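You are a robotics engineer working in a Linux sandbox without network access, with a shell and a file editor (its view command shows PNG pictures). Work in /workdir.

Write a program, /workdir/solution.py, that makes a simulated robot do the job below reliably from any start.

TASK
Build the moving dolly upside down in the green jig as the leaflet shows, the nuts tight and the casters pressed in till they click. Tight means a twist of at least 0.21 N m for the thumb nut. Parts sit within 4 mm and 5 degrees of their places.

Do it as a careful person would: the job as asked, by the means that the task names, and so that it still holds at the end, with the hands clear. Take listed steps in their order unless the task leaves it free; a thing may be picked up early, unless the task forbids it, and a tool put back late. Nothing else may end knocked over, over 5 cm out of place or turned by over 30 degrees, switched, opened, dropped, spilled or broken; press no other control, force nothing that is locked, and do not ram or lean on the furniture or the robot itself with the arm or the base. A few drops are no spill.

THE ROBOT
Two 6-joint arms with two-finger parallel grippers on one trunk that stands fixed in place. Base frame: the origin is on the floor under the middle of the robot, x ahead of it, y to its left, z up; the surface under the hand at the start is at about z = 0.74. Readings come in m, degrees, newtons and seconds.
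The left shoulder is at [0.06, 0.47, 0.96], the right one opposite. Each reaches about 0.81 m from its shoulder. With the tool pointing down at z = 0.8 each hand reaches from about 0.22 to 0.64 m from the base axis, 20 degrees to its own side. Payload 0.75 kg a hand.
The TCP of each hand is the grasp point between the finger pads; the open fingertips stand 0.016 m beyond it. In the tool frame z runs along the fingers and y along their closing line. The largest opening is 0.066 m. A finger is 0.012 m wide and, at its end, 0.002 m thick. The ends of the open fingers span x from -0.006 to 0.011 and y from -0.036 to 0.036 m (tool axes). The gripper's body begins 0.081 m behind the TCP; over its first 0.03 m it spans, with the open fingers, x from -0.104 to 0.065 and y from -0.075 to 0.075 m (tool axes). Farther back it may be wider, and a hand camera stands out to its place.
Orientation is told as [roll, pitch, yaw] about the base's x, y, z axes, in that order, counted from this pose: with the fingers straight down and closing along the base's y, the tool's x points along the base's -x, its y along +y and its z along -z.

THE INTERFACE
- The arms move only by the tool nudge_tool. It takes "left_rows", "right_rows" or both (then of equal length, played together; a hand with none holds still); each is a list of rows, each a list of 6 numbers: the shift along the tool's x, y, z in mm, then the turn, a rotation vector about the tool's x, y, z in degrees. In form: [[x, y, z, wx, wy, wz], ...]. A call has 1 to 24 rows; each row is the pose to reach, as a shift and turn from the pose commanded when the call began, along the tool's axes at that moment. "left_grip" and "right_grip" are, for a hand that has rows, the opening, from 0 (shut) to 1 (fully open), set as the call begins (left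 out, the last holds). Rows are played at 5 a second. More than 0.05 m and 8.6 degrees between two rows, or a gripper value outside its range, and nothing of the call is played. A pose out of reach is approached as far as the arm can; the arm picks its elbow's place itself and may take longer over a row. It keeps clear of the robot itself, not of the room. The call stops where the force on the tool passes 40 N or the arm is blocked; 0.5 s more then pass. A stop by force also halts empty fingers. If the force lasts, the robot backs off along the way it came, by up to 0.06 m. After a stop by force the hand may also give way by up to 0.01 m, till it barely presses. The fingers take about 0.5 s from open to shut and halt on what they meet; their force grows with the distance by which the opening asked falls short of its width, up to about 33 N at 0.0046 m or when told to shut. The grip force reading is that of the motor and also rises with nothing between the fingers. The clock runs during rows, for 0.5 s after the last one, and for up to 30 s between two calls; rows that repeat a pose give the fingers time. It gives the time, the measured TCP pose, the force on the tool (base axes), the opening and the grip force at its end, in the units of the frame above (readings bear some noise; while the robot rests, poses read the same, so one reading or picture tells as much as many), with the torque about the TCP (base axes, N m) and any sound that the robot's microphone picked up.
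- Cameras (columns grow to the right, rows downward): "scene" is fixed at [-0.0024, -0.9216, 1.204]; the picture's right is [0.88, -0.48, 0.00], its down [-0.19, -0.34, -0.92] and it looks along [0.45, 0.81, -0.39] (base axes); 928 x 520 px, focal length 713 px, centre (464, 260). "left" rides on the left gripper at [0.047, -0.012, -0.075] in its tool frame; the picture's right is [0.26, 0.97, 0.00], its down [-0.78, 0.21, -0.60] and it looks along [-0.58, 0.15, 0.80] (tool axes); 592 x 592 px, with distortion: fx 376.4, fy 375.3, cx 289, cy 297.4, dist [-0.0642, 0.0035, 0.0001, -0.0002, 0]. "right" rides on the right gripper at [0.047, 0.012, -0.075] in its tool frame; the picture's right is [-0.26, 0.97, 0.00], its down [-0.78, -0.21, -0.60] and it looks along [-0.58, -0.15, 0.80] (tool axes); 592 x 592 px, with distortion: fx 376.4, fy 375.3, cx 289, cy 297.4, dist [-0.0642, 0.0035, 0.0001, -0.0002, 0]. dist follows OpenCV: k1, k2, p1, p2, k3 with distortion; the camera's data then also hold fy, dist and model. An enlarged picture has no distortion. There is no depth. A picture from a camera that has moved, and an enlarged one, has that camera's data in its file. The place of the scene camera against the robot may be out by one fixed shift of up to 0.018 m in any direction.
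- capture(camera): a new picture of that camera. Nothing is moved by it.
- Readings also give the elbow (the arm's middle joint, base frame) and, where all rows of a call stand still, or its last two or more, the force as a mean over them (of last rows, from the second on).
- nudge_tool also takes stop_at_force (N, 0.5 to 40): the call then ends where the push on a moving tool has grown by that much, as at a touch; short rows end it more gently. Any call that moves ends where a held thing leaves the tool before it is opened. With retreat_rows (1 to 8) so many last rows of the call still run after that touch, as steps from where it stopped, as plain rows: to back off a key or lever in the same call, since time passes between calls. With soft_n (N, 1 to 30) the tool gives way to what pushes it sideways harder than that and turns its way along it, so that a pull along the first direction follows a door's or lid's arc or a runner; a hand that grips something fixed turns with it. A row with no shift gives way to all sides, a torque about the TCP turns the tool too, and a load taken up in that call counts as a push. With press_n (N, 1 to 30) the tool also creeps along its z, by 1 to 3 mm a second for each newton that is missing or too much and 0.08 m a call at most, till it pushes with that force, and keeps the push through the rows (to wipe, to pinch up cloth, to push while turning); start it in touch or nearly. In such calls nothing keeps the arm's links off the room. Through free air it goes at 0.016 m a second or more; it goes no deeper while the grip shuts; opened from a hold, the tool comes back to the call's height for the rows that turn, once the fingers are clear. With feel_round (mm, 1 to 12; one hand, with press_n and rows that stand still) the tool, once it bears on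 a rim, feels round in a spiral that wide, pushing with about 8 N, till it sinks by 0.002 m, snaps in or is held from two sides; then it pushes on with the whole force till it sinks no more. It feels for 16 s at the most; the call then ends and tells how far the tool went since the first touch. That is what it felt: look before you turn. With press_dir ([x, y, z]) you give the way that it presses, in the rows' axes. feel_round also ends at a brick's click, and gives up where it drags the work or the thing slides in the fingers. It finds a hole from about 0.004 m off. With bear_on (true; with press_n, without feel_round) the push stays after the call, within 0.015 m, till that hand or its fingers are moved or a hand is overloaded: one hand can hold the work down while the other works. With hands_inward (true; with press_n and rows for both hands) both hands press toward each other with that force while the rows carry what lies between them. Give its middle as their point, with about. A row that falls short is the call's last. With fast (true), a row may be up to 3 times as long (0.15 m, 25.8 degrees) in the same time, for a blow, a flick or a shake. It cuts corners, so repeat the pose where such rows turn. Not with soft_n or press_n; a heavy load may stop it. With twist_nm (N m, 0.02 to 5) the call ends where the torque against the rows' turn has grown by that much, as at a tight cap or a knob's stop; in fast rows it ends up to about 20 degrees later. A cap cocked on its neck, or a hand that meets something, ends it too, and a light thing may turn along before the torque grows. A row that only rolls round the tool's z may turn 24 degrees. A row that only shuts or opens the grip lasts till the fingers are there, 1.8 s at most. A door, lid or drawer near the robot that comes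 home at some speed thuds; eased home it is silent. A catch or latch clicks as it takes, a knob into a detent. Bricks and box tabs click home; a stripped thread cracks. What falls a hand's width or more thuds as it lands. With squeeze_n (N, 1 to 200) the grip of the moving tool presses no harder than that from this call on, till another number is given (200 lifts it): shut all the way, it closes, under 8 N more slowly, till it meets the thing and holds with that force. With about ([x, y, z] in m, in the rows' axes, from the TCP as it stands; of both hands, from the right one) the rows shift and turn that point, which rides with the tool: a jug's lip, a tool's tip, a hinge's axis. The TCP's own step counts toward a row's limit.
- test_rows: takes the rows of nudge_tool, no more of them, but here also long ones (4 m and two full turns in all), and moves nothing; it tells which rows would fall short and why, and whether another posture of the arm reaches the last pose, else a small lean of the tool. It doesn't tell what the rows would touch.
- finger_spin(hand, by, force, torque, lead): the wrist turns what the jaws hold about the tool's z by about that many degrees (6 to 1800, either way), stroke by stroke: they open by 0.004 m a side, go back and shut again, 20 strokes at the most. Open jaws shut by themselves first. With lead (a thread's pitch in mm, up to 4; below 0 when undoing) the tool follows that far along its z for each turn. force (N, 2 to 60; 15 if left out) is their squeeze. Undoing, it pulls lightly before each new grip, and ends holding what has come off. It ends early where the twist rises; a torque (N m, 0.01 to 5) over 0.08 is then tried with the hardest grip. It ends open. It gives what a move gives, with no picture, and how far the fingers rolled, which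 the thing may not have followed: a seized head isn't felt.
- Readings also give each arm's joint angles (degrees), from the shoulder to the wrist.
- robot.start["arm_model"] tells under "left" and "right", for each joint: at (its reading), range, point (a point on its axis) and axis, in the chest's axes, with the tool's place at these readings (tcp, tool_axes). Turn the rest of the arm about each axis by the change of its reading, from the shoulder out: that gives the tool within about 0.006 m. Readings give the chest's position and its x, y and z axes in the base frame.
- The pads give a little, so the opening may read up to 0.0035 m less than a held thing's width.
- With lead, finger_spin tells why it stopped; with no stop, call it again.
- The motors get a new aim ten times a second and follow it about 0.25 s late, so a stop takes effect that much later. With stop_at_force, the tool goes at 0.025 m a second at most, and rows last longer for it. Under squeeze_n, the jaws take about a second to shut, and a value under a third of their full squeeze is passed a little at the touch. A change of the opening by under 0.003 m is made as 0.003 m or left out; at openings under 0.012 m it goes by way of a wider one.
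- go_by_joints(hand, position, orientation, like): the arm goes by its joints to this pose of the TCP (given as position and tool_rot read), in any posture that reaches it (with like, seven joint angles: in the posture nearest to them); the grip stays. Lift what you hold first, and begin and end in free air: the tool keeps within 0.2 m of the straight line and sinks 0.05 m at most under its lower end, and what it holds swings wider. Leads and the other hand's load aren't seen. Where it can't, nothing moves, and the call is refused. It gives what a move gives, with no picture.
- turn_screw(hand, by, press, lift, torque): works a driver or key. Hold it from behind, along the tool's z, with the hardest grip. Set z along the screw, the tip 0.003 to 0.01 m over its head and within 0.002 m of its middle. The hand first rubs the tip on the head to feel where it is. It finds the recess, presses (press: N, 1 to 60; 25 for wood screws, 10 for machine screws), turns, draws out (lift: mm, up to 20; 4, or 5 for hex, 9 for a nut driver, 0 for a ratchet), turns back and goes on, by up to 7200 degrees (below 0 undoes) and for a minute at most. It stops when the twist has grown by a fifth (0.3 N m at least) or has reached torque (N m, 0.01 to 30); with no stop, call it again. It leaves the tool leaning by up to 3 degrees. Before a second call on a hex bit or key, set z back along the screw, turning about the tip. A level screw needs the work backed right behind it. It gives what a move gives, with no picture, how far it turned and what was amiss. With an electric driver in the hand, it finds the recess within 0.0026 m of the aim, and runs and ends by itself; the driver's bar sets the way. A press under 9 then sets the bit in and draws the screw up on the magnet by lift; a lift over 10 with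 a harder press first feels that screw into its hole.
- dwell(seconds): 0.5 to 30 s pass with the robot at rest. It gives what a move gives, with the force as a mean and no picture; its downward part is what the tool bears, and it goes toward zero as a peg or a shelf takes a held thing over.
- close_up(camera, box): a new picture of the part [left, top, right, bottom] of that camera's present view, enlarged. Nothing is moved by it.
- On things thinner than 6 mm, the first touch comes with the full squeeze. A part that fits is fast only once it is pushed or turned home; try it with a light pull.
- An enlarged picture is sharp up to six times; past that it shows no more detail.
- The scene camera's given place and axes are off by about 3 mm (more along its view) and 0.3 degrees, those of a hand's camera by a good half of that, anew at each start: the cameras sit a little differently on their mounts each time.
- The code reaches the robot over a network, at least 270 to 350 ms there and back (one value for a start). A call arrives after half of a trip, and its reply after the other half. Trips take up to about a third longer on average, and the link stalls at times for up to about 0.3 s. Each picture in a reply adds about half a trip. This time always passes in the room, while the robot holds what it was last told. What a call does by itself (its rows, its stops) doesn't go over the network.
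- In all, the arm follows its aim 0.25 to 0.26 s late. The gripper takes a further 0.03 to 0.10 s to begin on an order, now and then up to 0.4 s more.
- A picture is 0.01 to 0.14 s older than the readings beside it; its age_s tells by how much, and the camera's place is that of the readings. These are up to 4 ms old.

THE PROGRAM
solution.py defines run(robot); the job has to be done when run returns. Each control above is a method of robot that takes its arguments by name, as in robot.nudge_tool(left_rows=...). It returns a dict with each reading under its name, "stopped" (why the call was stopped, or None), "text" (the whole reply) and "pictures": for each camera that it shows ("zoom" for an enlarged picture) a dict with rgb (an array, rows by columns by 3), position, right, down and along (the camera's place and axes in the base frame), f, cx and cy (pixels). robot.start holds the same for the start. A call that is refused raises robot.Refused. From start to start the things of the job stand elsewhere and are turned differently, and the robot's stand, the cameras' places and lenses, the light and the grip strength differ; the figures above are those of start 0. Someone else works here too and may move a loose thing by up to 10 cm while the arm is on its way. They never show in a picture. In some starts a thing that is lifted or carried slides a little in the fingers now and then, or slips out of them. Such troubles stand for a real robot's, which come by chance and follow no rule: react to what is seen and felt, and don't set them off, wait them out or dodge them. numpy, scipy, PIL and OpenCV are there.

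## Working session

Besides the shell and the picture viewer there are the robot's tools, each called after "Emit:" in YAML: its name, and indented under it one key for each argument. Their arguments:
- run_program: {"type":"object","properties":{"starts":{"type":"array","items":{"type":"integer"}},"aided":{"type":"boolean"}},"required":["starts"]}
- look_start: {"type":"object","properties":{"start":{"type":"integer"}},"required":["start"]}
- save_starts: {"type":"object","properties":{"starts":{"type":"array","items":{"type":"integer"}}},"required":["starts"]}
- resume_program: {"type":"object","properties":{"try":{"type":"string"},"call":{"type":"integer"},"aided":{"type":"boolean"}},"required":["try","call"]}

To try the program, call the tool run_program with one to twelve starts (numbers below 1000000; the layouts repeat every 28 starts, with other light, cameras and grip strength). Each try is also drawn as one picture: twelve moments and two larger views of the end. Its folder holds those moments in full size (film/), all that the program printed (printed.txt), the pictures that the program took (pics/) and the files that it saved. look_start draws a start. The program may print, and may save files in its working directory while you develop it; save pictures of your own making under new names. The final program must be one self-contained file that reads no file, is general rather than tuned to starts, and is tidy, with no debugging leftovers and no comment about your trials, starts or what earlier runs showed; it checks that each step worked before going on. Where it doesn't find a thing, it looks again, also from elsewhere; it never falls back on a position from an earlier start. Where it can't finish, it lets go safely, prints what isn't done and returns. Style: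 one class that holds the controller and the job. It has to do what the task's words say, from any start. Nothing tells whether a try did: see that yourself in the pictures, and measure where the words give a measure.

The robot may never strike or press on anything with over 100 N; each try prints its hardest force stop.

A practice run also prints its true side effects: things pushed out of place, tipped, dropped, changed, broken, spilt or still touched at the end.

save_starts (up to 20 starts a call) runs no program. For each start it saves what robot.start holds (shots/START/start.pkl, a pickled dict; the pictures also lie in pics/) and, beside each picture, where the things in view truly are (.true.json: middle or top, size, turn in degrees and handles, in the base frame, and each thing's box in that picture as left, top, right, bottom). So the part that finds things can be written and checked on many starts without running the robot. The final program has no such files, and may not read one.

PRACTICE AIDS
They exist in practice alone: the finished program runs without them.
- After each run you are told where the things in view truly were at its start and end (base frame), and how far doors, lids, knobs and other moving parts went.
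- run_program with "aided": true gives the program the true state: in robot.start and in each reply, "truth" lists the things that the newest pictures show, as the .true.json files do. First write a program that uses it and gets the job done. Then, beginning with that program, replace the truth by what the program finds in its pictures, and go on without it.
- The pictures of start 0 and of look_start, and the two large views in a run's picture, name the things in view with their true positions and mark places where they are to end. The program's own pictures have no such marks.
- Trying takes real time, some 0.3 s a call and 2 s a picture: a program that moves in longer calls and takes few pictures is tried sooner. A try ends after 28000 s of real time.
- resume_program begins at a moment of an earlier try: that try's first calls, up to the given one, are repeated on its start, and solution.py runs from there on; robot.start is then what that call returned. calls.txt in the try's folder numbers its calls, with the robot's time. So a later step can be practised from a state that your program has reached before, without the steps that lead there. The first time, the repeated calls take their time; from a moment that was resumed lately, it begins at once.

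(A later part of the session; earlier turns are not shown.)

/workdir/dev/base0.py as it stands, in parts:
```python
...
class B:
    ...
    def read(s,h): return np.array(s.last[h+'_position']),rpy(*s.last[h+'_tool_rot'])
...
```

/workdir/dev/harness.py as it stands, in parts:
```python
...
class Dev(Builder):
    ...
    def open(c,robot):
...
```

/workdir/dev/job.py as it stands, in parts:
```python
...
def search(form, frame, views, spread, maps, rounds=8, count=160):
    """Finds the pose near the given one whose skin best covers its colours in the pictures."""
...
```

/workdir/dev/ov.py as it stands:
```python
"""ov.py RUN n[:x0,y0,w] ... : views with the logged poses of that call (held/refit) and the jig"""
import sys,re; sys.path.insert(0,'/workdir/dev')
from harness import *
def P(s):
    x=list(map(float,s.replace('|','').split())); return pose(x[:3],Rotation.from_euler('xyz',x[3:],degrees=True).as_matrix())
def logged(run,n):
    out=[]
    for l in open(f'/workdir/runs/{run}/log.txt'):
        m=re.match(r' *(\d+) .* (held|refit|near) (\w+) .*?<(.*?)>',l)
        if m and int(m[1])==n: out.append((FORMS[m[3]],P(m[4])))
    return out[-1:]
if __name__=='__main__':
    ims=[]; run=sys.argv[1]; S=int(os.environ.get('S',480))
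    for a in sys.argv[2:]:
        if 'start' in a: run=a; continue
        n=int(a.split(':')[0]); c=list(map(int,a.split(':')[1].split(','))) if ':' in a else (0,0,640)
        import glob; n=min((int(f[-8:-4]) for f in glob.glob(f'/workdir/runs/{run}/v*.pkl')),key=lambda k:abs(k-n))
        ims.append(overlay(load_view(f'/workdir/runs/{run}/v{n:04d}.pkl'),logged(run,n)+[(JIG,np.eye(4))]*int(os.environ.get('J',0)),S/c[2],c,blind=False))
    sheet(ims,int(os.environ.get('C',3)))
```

```bash
cd /workdir; for s in 36 42 43 39 31; do echo "== $s"; W=110 dev/lg 035_start$s 'tap|fetch|TROUBLE|bring' | grep -B22 'does not go in' | cut -c1-110 | awk '/fetch/{buf=""} {buf=buf"\n"$0} END{print buf}' | awk 'NR<=4 || /tap/{ if ($3=="tap") {sub(/^[0-9]+ [0-9]+s tap /,""); gsub(/ +/," "); printf "%s; ",$0} else print}'; echo; done; W=110 dev/lg 035_start51 'tap|fetch|TROUBLE|DONE' | awk '$1>173 && $1<372' | awk '{ if ($3=="tap") {sub(/^[0-9]+ [0-9]+s tap /,""); gsub(/ +/," "); printf "%s; ",$0} else print}'
```

```text
== 36

248 527s fetch board left <-8.3 0.0 21.0 | 180.0 -20.0 -0.0> 50.00 <-76.8 -0.1 33.0 | 0.0 0.0 90.1>
256 542s bring 0.31 <-76.8 -0.1 33.0 | 0.0 0.0 -89.9>
[0. 0. 0.] [ 0.49 -0.1 ] -1.83 4.94; [-0.2 0.15 0.13] [0.83 0.42] 0.03 7.29; [ 0.34 -0.8 -0.31] [-1.1 -0.13] -0.31 2.46; [-0.15 1. 0.28] [0.9 1.8] 0.04 4.81; [ 0.34 -0.8 -0.31] [ 1.09 -1.55] -0.18 3.72; [-0.24 0.9 0.2 ] [1.59 0.98] 0.04 2.96; [-0.03 0.79 0.14] [-6.77 1.49] 0.11 1.23; [-0.03 0.79 0.14] [ 2.5 -0.25] -0.07 3.31; [-0.03 0.79 0.14] [2.45 0.61] 0.09 3.62; [ 0.94 -0.82 -0.47] [-5.48 -0.04] 0.20 3.75; [ 0.94 -0.82 -0.47] [-8.55 -0.93] 0.09 1.53; 
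== 42

93 210s fetch slat right <-48.0 1.5 25.1 | -172.2 39.7 -175.0> 40.00 <0.0 0.0 12.0 | 0.0 0.0 0.0>
101 226s bring 0.18 <0.0 0.0 12.0 | 0.0 0.0 0.0>
[0. 0. 0.] [0.19 2.95] -1.43 7.02; [-0.05 -0.04 0.04] [ 2.47 -0.77] -0.03 1.46; [-0.49 0.08 -0.02] [-0.84 -0.23] 1.42 -0.88; [-0.49 0.08 -0.02] [-1.06 0.33] -0.52 -8.24; [0.26 0.01 0.02] [ 0.62 -0.09] -0.78 -6.23; [ 0.37 -0.67 0.14] [ 1.47 -0.61] -2.49 4.07; [ 0.21 -0.49 0.06] [-0.54 -0.25] 0.38 -2.02; [ 0.21 -0.49 0.06] [ 0.1 -0.06] 0.73 -2.72; [ 0.37 -0.67 0.14] [ 0.36 -1.39] -2.96 2.39; [-0.12 -0.83 0.39] [ 0.62 -1.81] -2.94 2.04; [-0.12 -0.83 0.39] [-0.95 2.14] -0.92 -1.22; [-0.12 -0.83 0.39] [ 0.42 -1.93] -4.26 4.41; [-0.12 -0.83 0.39] [0.43 2.21] -0.88 -1.09; [-0.12 -0.83 0.39] [-0.09 -1.69] -0.94 1.56; [-0.12 -0.83 0.39] [-1.23 -2.34] -5.24 5.55; [-0.92 -0.74 0.35] [-1.06 1.36] -0.60 -0.78; [-0.12 -0.83 0.39] [-0.28 -2.52] -4.17 4.47; [-0.12 -0.83 0.39] [-0.17 -1.54] -3.52 2.64; 
== 43

191 393s fetch board left <-40.3 -1.3 23.5 | 170.7 49.6 172.9> 50.00 <78.6 -0.6 33.0 | 0.0 0.0 90.0>
200 414s bring 13.76 <78.6 -0.6 33.0 | 0.0 0.0 -90.0>
[0. 0. 0.] [1.83 1.46] -0.98 0.08; [-0.28 -0.07 -0.02] [-0.37 0.77] -0.73 0.07; [ 0.14 -0.83 0.07] [ 0.77 -0.95] -0.67 0.26; [-1.01 -0.41 0. ] [-0.09 -1.38] -0.35 0.10; [-1.63 -0.22 0.05] [-1.61 -0.17] -0.35 0.27; [-0.36 2.09 -0.04] [0.38 3.31] -0.44 0.23; [1.85 0.03 0.01] [1.83 1.98] -1.37 1.56; [ 2.28 -0.48 -0.09] [ 2.13 -1.21] -0.29 0.49; [-1.07 1.72 -0.09] [0.5 1.68] -1.61 2.09; 
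== 39

722 1630s fetch caster right <2.5 15.1 12.3 | -172.7 44.8 95.2> 35.00 <41.2 -319.7 27.3 | 0.0 0.0 45.0>
731 1652s bring 2.50 <116.2 -319.7 27.5 | 0.0 0.0 75.0>
[0. 0. 0.] [ 0.25 -0.36] 0.86 0.00; [0. 0. 0.] [ 0.37 -0.19] 0.77 0.00; 
== 31

593 1376s fetch caster right <2.1 17.8 9.6 | 172.7 -44.8 -84.8> 35.00 <-77.6 143.0 59.0 | 0.0 0.0 180.0>
602 1397s bring 3.41 <-77.6 143.0 59.0 | 0.0 0.0 180.0>
606 1412s TROUBLE the caster does not go in

199 407s fetch board right <8.3 0.0 21.0 | 180.0 -20.0 180.0> 50.00 <78.9 0.1 33.0 | 0.0 0.0 90.0>
[0. 0. 0.] [-1.62 0.25] 0.23 0.99; [0.36 0.04 0. ] [0.7 1.56] -0.10 0.97; [ 0.24 -0.4 -0.04] [0.45 0.53] -0.04 1.01; [ 0.28 -1.05 -0.04] [-0. -0.73] -0.19 1.12; [ 2.07 -0.45 0.02] [ 1.16 -1.12] -0.18 0.88; [-1.12 -2.31 -0.1 ] [-0.11 -1.95] -0.01 1.01; [ 2.57 0.24 -0.08] [1.83 0.32] -0.19 0.91; [-1.1 2.27 -0.13] [-1.64 0.89] -0.10 1.02; [-2.83 -1.28 0. ] [-1.86 -0.47] -0.16 0.77; [-0.45 3.31 -0.09] [-1.39 3.67] -0.42 1.13; [ 2.73 1.73 -0.09] [9.33 4.03] -2.42 1.19; [ 2.73 1.73 -0.09] [0.96 1.58] -2.55 4.93; [2.52 2.12 0.18] [2.25 1.33] -0.82 1.22; [ 2.91 -1.5 0.06] [ 2.1 -2.16] -0.94 5.99; [ 1.75 -2.93 -0.11] [ 1.43 -3.52] -0.64 1.36; [ 2.91 -1.5 0.06] [ 1.76 -2.46] 1.31 3.03; [ 2.91 -1.5 0.06] [ 1.93 -2.73] 3.88 3.34; 280 533s DONE board
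280 533s fetch board left <8.3 0.0 21.0 | 180.0 -20.0 180.0> 50.00 <-77.1 0.4 33.0 | 0.0 0.0 90.0>
[0. 0. 0.] [-0.79 -0.9 ] 0.92 0.66; [0. 0. 0.] [-1.12 -0.89] 0.92 0.94; [0.31 0.31 0.03] [-0.08 -0.11] 0.80 1.36; [0.31 0.31 0.03] [-0.13 -0.11] 0.80 1.55; [0.8 0.98 0.03] [1.39 1.1 ] -2.75 13.31; [0.77 1.7 0.12] [1.93 2. ] 0.53 4.51; [0.77 1.7 0.12] [1.71 2.01] 0.62 8.17; [ 1.62 0.28 -0.25] [1.82 0.42] 0.12 5.71; [ 1.34 -0.78 -0.44] [ 1.59 -1.18] 1.08 4.11; [ 1.34 -0.78 -0.44] [ 1.16 -1.13] 1.29 6.30; [0.98 1.28 0.18] [0.66 1.25] -0.81 3.31; [ 1.17 -0.12 -0.21] [-0.12 -1.81] 0.93 0.72; [ 1.17 -0.12 -0.21] [-0.12 -1.61] 1.07 0.67; [ 1.62 0.28 -0.25] [1.26 1.06] 1.51 -0.01; [ 1.62 0.28 -0.25] [0.79 1.14] 1.61 0.26; [ 2.21 -0.32 -0.48] [2.28 0.28] 0.92 0.54; [ 2.21 -0.32 -0.48] [ 2.18 -0.12] 0.86 1.31; [1.11 2.22 0.35] [1.45 2.4 ] 1.50 -0.24; [1.11 2.22 0.35] [1.25 2.56] 1.19 -6.99; [0.77 1.49 0.54] [1.83 2.03] 1.65 -6.12; [0.77 1.49 0.54] [1.01 1.44] 2.71 -6.87; 362 657s DONE board
371 675s fetch washer right <-4.0 -4.0 12.8 | -180.0 30.0 -135.0> 26.00 <76.9 100.3 58.0 | 0.0 0.0 0.0>
```

```bash
cd /workdir; cat > /tmp/a.py <<'E'
import re,glob,numpy as np
for f in sorted(glob.glob('runs/03[45]*/log.txt')):
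    L=open(f).read().split('\n')
    try: i=[k for k,l in enumerate(L) if 'MARK lay_bars' in l][0]; j=[k for k,l in enumerate(L) if 'MARK lay_boards' in l][0]
    except IndexError: continue
    R=[re.search(r'refit (\w+) (\S+) \d+ <(\S+) (\S+) \S+ \| \S+ \S+ (\S+)>',l) for l in L[i-8:i]]
    R=sorted([(float(m[4]),float(m[3]),float(m[5])) for m in R if m])
    taps=[];cur=[]
    for l in L[i:j]:
        m=re.search(r'tap \[(.*?)\] \[(.*?)\] (\S+) (\S+)',l)
        if m: cur.append(m)
        if 'DONE' in l: taps.append('%2d (%s)'%(len(cur),' '.join('%.1f'%float(x) for x in cur[-1][2].split()) if cur else '')); cur=[]
    def st(r,s): return np.array([r[1]+s*78*np.cos(np.radians(r[2])),r[0]+s*78*np.sin(np.radians(r[2]))])
    o=''
    for s in (1,-1):
        a,m,c=[st(r,s) for r in R]; o+=' | gap %+.1f dowel %+.1f %+.1f'%(np.linalg.norm(a-c)-200,*(m-(a+c)/2))
    print(f[5:8],f[14:16],o,' taps',*taps)
E
python3 /tmp/a.py
```

```text
034 14  | gap -2.3 dowel +154.4 +0.7 | gap -2.1 dowel -157.5 +0.5  taps  3 (0.7 -2.4)  9 (-1.7 -1.5)
034 16  | gap +53.2 dowel +76.0 +0.9 | gap +52.7 dowel -80.0 +0.0  taps  2 (0.2 -0.9)  1 (0.5 0.3)
034 17  | gap +53.4 dowel +78.2 +1.1 | gap +52.3 dowel -77.8 +0.3  taps  1 (0.2 0.9)  1 (-0.6 0.1)
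034 18  | gap -2.0 dowel +0.1 +0.0 | gap -1.4 dowel +0.0 +0.9  taps  2 (-0.1 -0.3)  3 (2.3 -0.5)
034 19  | gap -1.3 dowel -0.4 +0.8 | gap -1.9 dowel -0.4 +0.2  taps  2 (0.3 -0.9)  2 (0.7 -0.3)
034 20  | gap +52.5 dowel -78.0 +0.1 | gap +52.1 dowel +78.0 -0.2  taps  2 (-0.6 1.2)  2 (2.0 0.3)
034 21  | gap -1.6 dowel +155.8 +0.0 | gap -0.8 dowel -156.1 +0.2  taps  1 (-0.1 1.9)  1 (-0.6 0.6)
034 22  | gap -2.3 dowel +0.2 +0.5 | gap -0.7 dowel +0.3 +0.4  taps  1 (0.2 -1.7)  2 (-0.5 -0.5)
034 23  | gap +52.9 dowel +76.8 -0.5 | gap +52.9 dowel -79.2 -1.1  taps  1 (0.7 -1.0)  1 (0.4 0.5)
034 25  | gap -0.4 dowel -155.4 -0.6 | gap -0.4 dowel +156.6 -0.4  taps 12 (-1.6 -0.4)  1 (-0.1 0.6)
035 29  | gap +1.5 dowel +1.0 +0.8 | gap +1.5 dowel +1.0 -0.5  taps  1 (0.4 -0.8)  1 (1.0 0.2)
035 31  | gap -0.6 dowel -0.2 +0.1 | gap -0.4 dowel -0.1 +0.2  taps  1 (0.9 0.5)  1 (-0.6 -0.2)
035 35  | gap -1.3 dowel -0.7 -1.0 | gap -1.3 dowel -0.6 -0.1  taps  1 (-0.1 -0.1)  2 (-0.3 -0.3)
035 36  | gap -1.3 dowel -0.1 +0.8 | gap -2.1 dowel -0.1 +0.1  taps  3 (0.0 0.0) 12 (-1.0 -0.1)
035 38  | gap +0.3 dowel -0.0 -0.6 | gap -1.3 dowel -0.1 -0.7  taps  1 (-0.6 -0.5)  1 (-0.8 -1.2)
035 39  | gap -0.1 dowel -0.4 -0.9 | gap -2.1 dowel -0.4 -1.0  taps  1 (0.7 -1.1)  1 (-1.2 -0.8)
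035 42  | gap -0.2 dowel -0.1 +0.2 | gap -1.6 dowel -0.1 +0.1  taps  1 (1.2 -1.3)  1 (0.2 -0.3)
035 43  | gap -1.0 dowel +0.2 +1.6 | gap -1.2 dowel +0.2 +1.5  taps 10 (0.8 -0.1)  3 (2.6 0.3)
035 47  | gap -0.8 dowel +0.3 -0.7 | gap -1.6 dowel +0.2 -1.1  taps  1 (1.6 -1.2)  1 (0.1 -0.5)
035 51  | gap -1.4 dowel -0.5 +0.5 | gap -1.6 dowel -0.5 -1.0  taps 17 (1.9 -2.7) 21 (1.0 1.4)
```

```bash
cd /workdir; W=150 dev/lg 035_start51 | grep -v follow | awk '$1>=199 && $1<=218 || $1>=268 && $1<=300' | cut -c1-130; J=1 S=430 C=3 python3 dev/ov.py 035_start51 209 213 274 291 295 308
```

```text
199 407s near board 0.62 <-34.6 26.8 32.4 | 0.3 -0.2 -90.2>
199 407s plans 0.46 0.46 False 0
199 407s fetch board right <8.3 0.0 21.0 | 180.0 -20.0 180.0> 50.00 <78.9 0.1 33.0 | 0.0 0.0 90.0>
201 411s refit board 0.65 335 <-34.6 28.2 33.3 | -0.1 -0.3 -90.3> [-0.0 1.4 0.9 | -0.05 0.40 -0.02]
205 419s closed 49.60 27.40 [-0.4 -0.5 -0.4 | -0.02 -0.08 -0.19]
207 421s held board 49.60 0.66 286 <-37.1 27.6 56.5 | -1.3 -0.6 -90.3> [0.3 2.7 0.3 | 0.47 0.33 0.13]
207 421s bring 0.03 <78.9 0.1 33.0 | 0.0 0.0 -90.0>
209 424s held board 49.60 0.69 285 <78.1 -2.7 86.9 | -0.6 -0.2 -90.0> [-0.0 -1.1 0.0 | 0.01 0.19 0.02]
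209 424s offset 0.64 338 [0.7 0.4 1.0 | 0.13 0.09 0.02]
213 430s held board 49.60 0.69 284 <79.9 2.0 66.8 | 0.1 -0.2 -89.9> [-0.0 1.4 -0.1 | -0.30 0.17 0.01]
213 430s over [0.3 1.5 32.8 | -0.28 -0.23 0.10]
213 430s tap [0. 0. 0.] [-1.62  0.25] 0.23 0.99
217 436s held board 49.60 0.69 282 <81.2 -0.3 67.1 | 1.2 -0.1 -89.9> [0.2 -0.0 0.1 | -0.48 -0.72 0.02]
217 436s over [1.6 -0.8 33.1 | -0.28 -1.25 0.08]
217 436s tap [0.36 0.04 0.  ] [0.7  1.56] -0.10 0.97
269 517s held board 49.60 0.72 259 <76.1 -1.1 67.5 | -0.2 -0.3 -90.2> [-0.1 0.1 -0.1 | -0.34 0.30 0.02]
269 517s over [-3.5 -1.5 33.5 | -0.39 0.15 -0.20]
269 517s tap [ 1.75 -2.93 -0.11] [ 1.43 -3.52] -0.64 1.36
273 523s held board 49.60 0.74 255 <77.2 -1.4 64.7 | -1.1 -0.7 -89.8> [-0.3 -0.2 -0.3 | -0.98 1.15 -0.01]
273 523s over [-2.4 -1.8 30.7 | -0.87 0.98 0.22]
273 523s tap [ 2.91 -1.5   0.06] [ 1.76 -2.46] 1.31 3.03
275 525s held board 49.60 0.73 254 <76.9 -1.6 62.0 | -2.1 -0.8 -89.8> [-0.2 -0.1 -0.2 | -0.01 0.95 -0.02]
275 525s over [-2.7 -2.0 27.9 | -0.96 2.01 0.15]
275 525s tap [ 2.91 -1.5   0.06] [ 1.93 -2.73] 3.88 3.34
277 528s held board 49.60 0.76 252 <77.3 -0.8 34.8 | -0.5 -0.1 -89.5> [-0.1 -0.0 0.0 | 0.02 0.40 0.01]
277 528s over [0.4 0.7 0.8 | -0.28 0.46 0.33]
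280 533s refit board 0.76 288 <77.3 -1.1 34.2 | 0.0 -0.1 -89.5> [0.4 0.4 0.2 | -0.28 -0.11 0.29]
280 533s offset 0.53 783 [0.5 -0.5 1.8 | -0.07 0.07 -0.01]
280 533s laid board [-2.2 -0.6 -0.6 | -0.08 -0.09 0.47]
280 533s DONE board
280 533s plans 0.74 0.74 False 0
280 533s fetch board left <8.3 0.0 21.0 | 180.0 -20.0 180.0> 50.00 <-77.1 0.4 33.0 | 0.0 0.0 90.0>
283 542s refit board 0.81 339 <33.8 310.1 -0.2 | 0.0 -0.1 -2.0> [-0.4 -0.4 -0.5 | -0.16 -0.05 0.03]
287 550s closed 49.90 28.10 [0.0 -0.1 -0.7 | -0.27 0.10 -0.09]
289 552s held board 49.90 0.81 285 <32.3 310.7 21.5 | 0.4 0.5 -2.0> [0.1 -0.0 -0.5 | -0.05 -0.17 0.03]
289 552s bring 0.23 <-77.1 0.4 33.0 | 0.0 0.0 90.0>
291 558s held board 49.90 0.75 284 <-78.6 0.8 88.2 | -0.6 -0.2 89.3> [0.0 0.0 0.0 | -0.04 -0.36 0.01]
291 558s offset 0.62 100 [-0.1 -0.1 1.2 | -0.21 -0.07 -0.17]
295 564s held board 49.90 0.70 282 <-76.3 -0.4 66.5 | -0.2 0.0 89.9> [0.0 0.2 0.0 | 0.56 0.01 0.02]
295 564s over [0.9 -0.7 32.2 | 0.19 -0.17 0.06]
295 564s tap [0. 0. 0.] [-0.79 -0.9 ] 0.92 0.66
297 566s held board 49.90 0.71 280 <-76.3 -0.7 66.3 | 0.2 -0.1 89.8> [-0.1 0.1 -0.1 | 0.27 0.47 -0.01]
297 566s over [0.8 -1.0 32.1 | 0.27 0.29 -0.03]
297 566s tap [0. 0. 0.] [-1.12 -0.89] 0.92 0.94
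```

View /workdir/m.png

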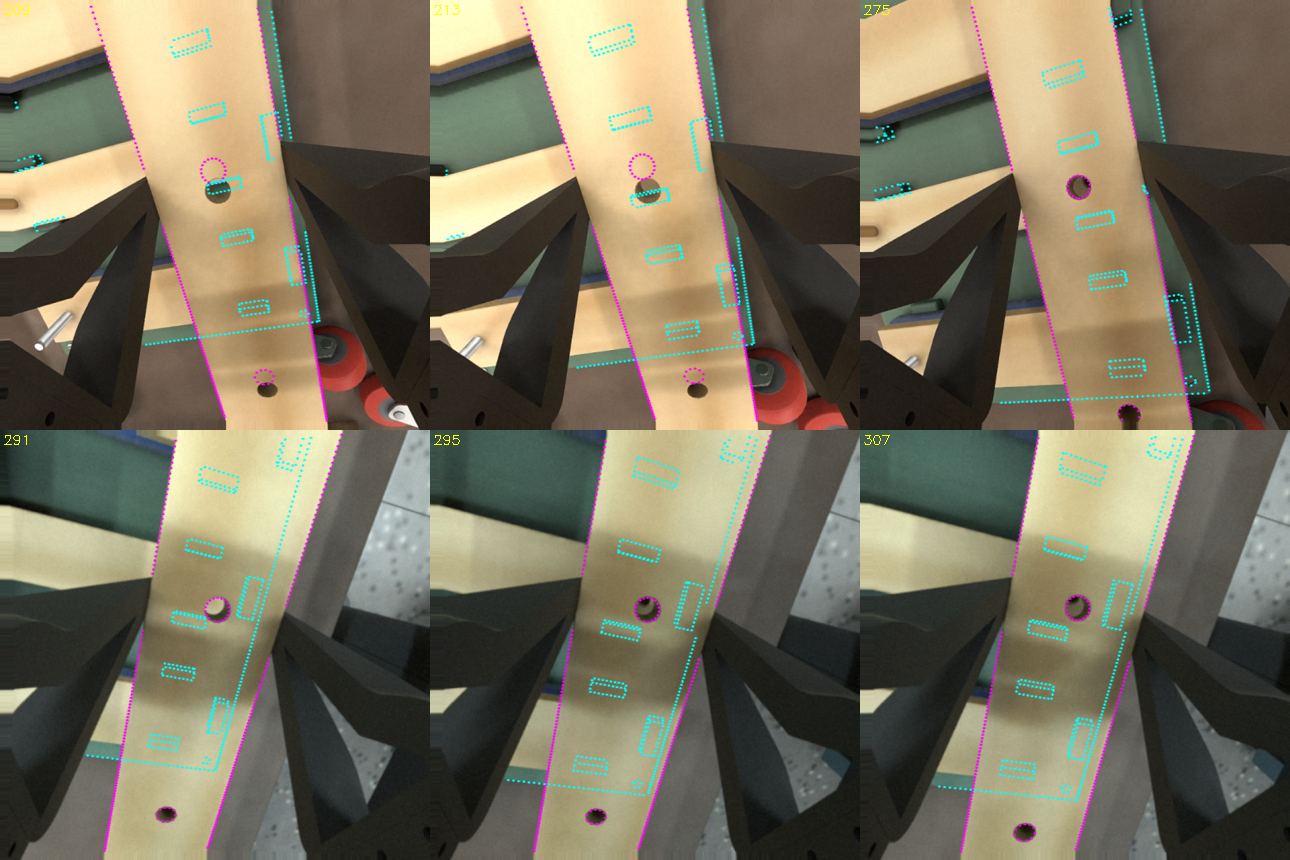

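```bash
cd /workdir; W=150 dev/lg 035_start42 | grep -v follow | awk '$1>=93 && $1<=125' | cut -c1-130; J=1 S=430 C=3 python3 dev/ov.py 035_start42 103 107 111 117 125 147
```

```text
93 210s refit rail 0.73 332 <-0.2 -99.2 12.1 | -1.1 -0.2 179.7> [-0.0 0.3 -0.0 | 1.10 0.22 0.07]
93 210s offset 0.56 241 [-0.6 -0.0 0.4 | 0.06 -0.07 -0.04]
93 210s laid rail [0.4 0.9 -0.2 | 1.07 0.28 -0.23]
93 210s DONE rail
93 210s plans 13.51 13.51 False 0
93 210s fetch slat right <-48.0 1.5 25.1 | -172.2 39.7 -175.0> 40.00 <0.0 0.0 12.0 | 0.0 0.0 0.0>
95 216s refit slat 0.66 338 <171.1 16.2 0.9 | -0.4 -0.2 91.2> [0.1 0.6 1.0 | 0.11 0.06 -0.07]
99 224s closed 40.40 33.00 [-1.8 0.8 -0.2 | -0.12 -0.03 -0.26]
101 226s held slat 39.60 0.50 295 <167.5 13.6 17.7 | -3.2 3.9 90.0> [2.8 0.1 -2.5 | -3.50 -3.62 -0.40]
101 226s bring 0.18 <0.0 0.0 12.0 | 0.0 0.0 0.0>
104 235s held slat 39.60 0.39 306 <-0.9 -2.7 44.3 | -1.6 -1.1 -1.0> [0.1 -1.5 2.8 | -1.25 -1.43 -0.81]
104 235s offset 0.58 175 [-0.4 -0.6 1.0 | -0.12 0.05 -0.00]
108 241s held slat 39.60 0.45 311 <-0.2 2.4 18.6 | 0.7 -2.0 1.8> [-1.4 2.3 -0.0 | 0.63 -1.75 1.97]
108 241s over [0.2 3.0 5.6 | 0.85 -1.99 1.83]
108 241s tap [0. 0. 0.] [0.19 2.95] -1.43 7.02
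112 248s held slat 39.20 0.46 310 <2.1 -1.3 20.0 | -0.6 -0.4 -0.2> [1.5 -0.3 -1.1 | -0.66 0.10 -0.31]
112 248s over [2.5 -0.8 7.0 | -0.43 -0.42 -0.20]
112 248s tap [-0.05 -0.04  0.04] [ 2.47 -0.77] -0.03 1.46
116 254s held slat 39.20 0.45 306 <-1.2 -0.8 18.9 | -0.3 0.3 -0.1> [-0.0 -0.1 -0.4 | -0.29 0.61 -0.01]
116 254s over [-0.8 -0.2 5.8 | -0.20 0.25 -0.06]
116 254s tap [-0.49  0.08 -0.02] [-0.84 -0.23] 1.42 -0.88
118 256s held slat 39.20 0.44 298 <-1.4 -0.2 17.1 | 1.6 2.4 -0.2> [-0.5 0.2 -0.2 | 1.63 2.06 -0.22]
118 256s over [-1.1 0.3 4.1 | 1.68 2.36 -0.19]
118 256s tap [-0.49  0.08 -0.02] [-1.06  0.33] -0.52 -8.24
122 263s held slat 39.20 0.42 293 <0.2 -0.7 18.4 | -1.2 1.8 -0.2> [-0.6 -0.5 -2.0 | -1.25 2.46 -0.21]
122 263s over [0.6 -0.1 5.4 | -1.11 1.79 -0.22]
122 263s tap [0.26 0.01 0.02] [ 0.62 -0.09] -0.78 -6.23
```

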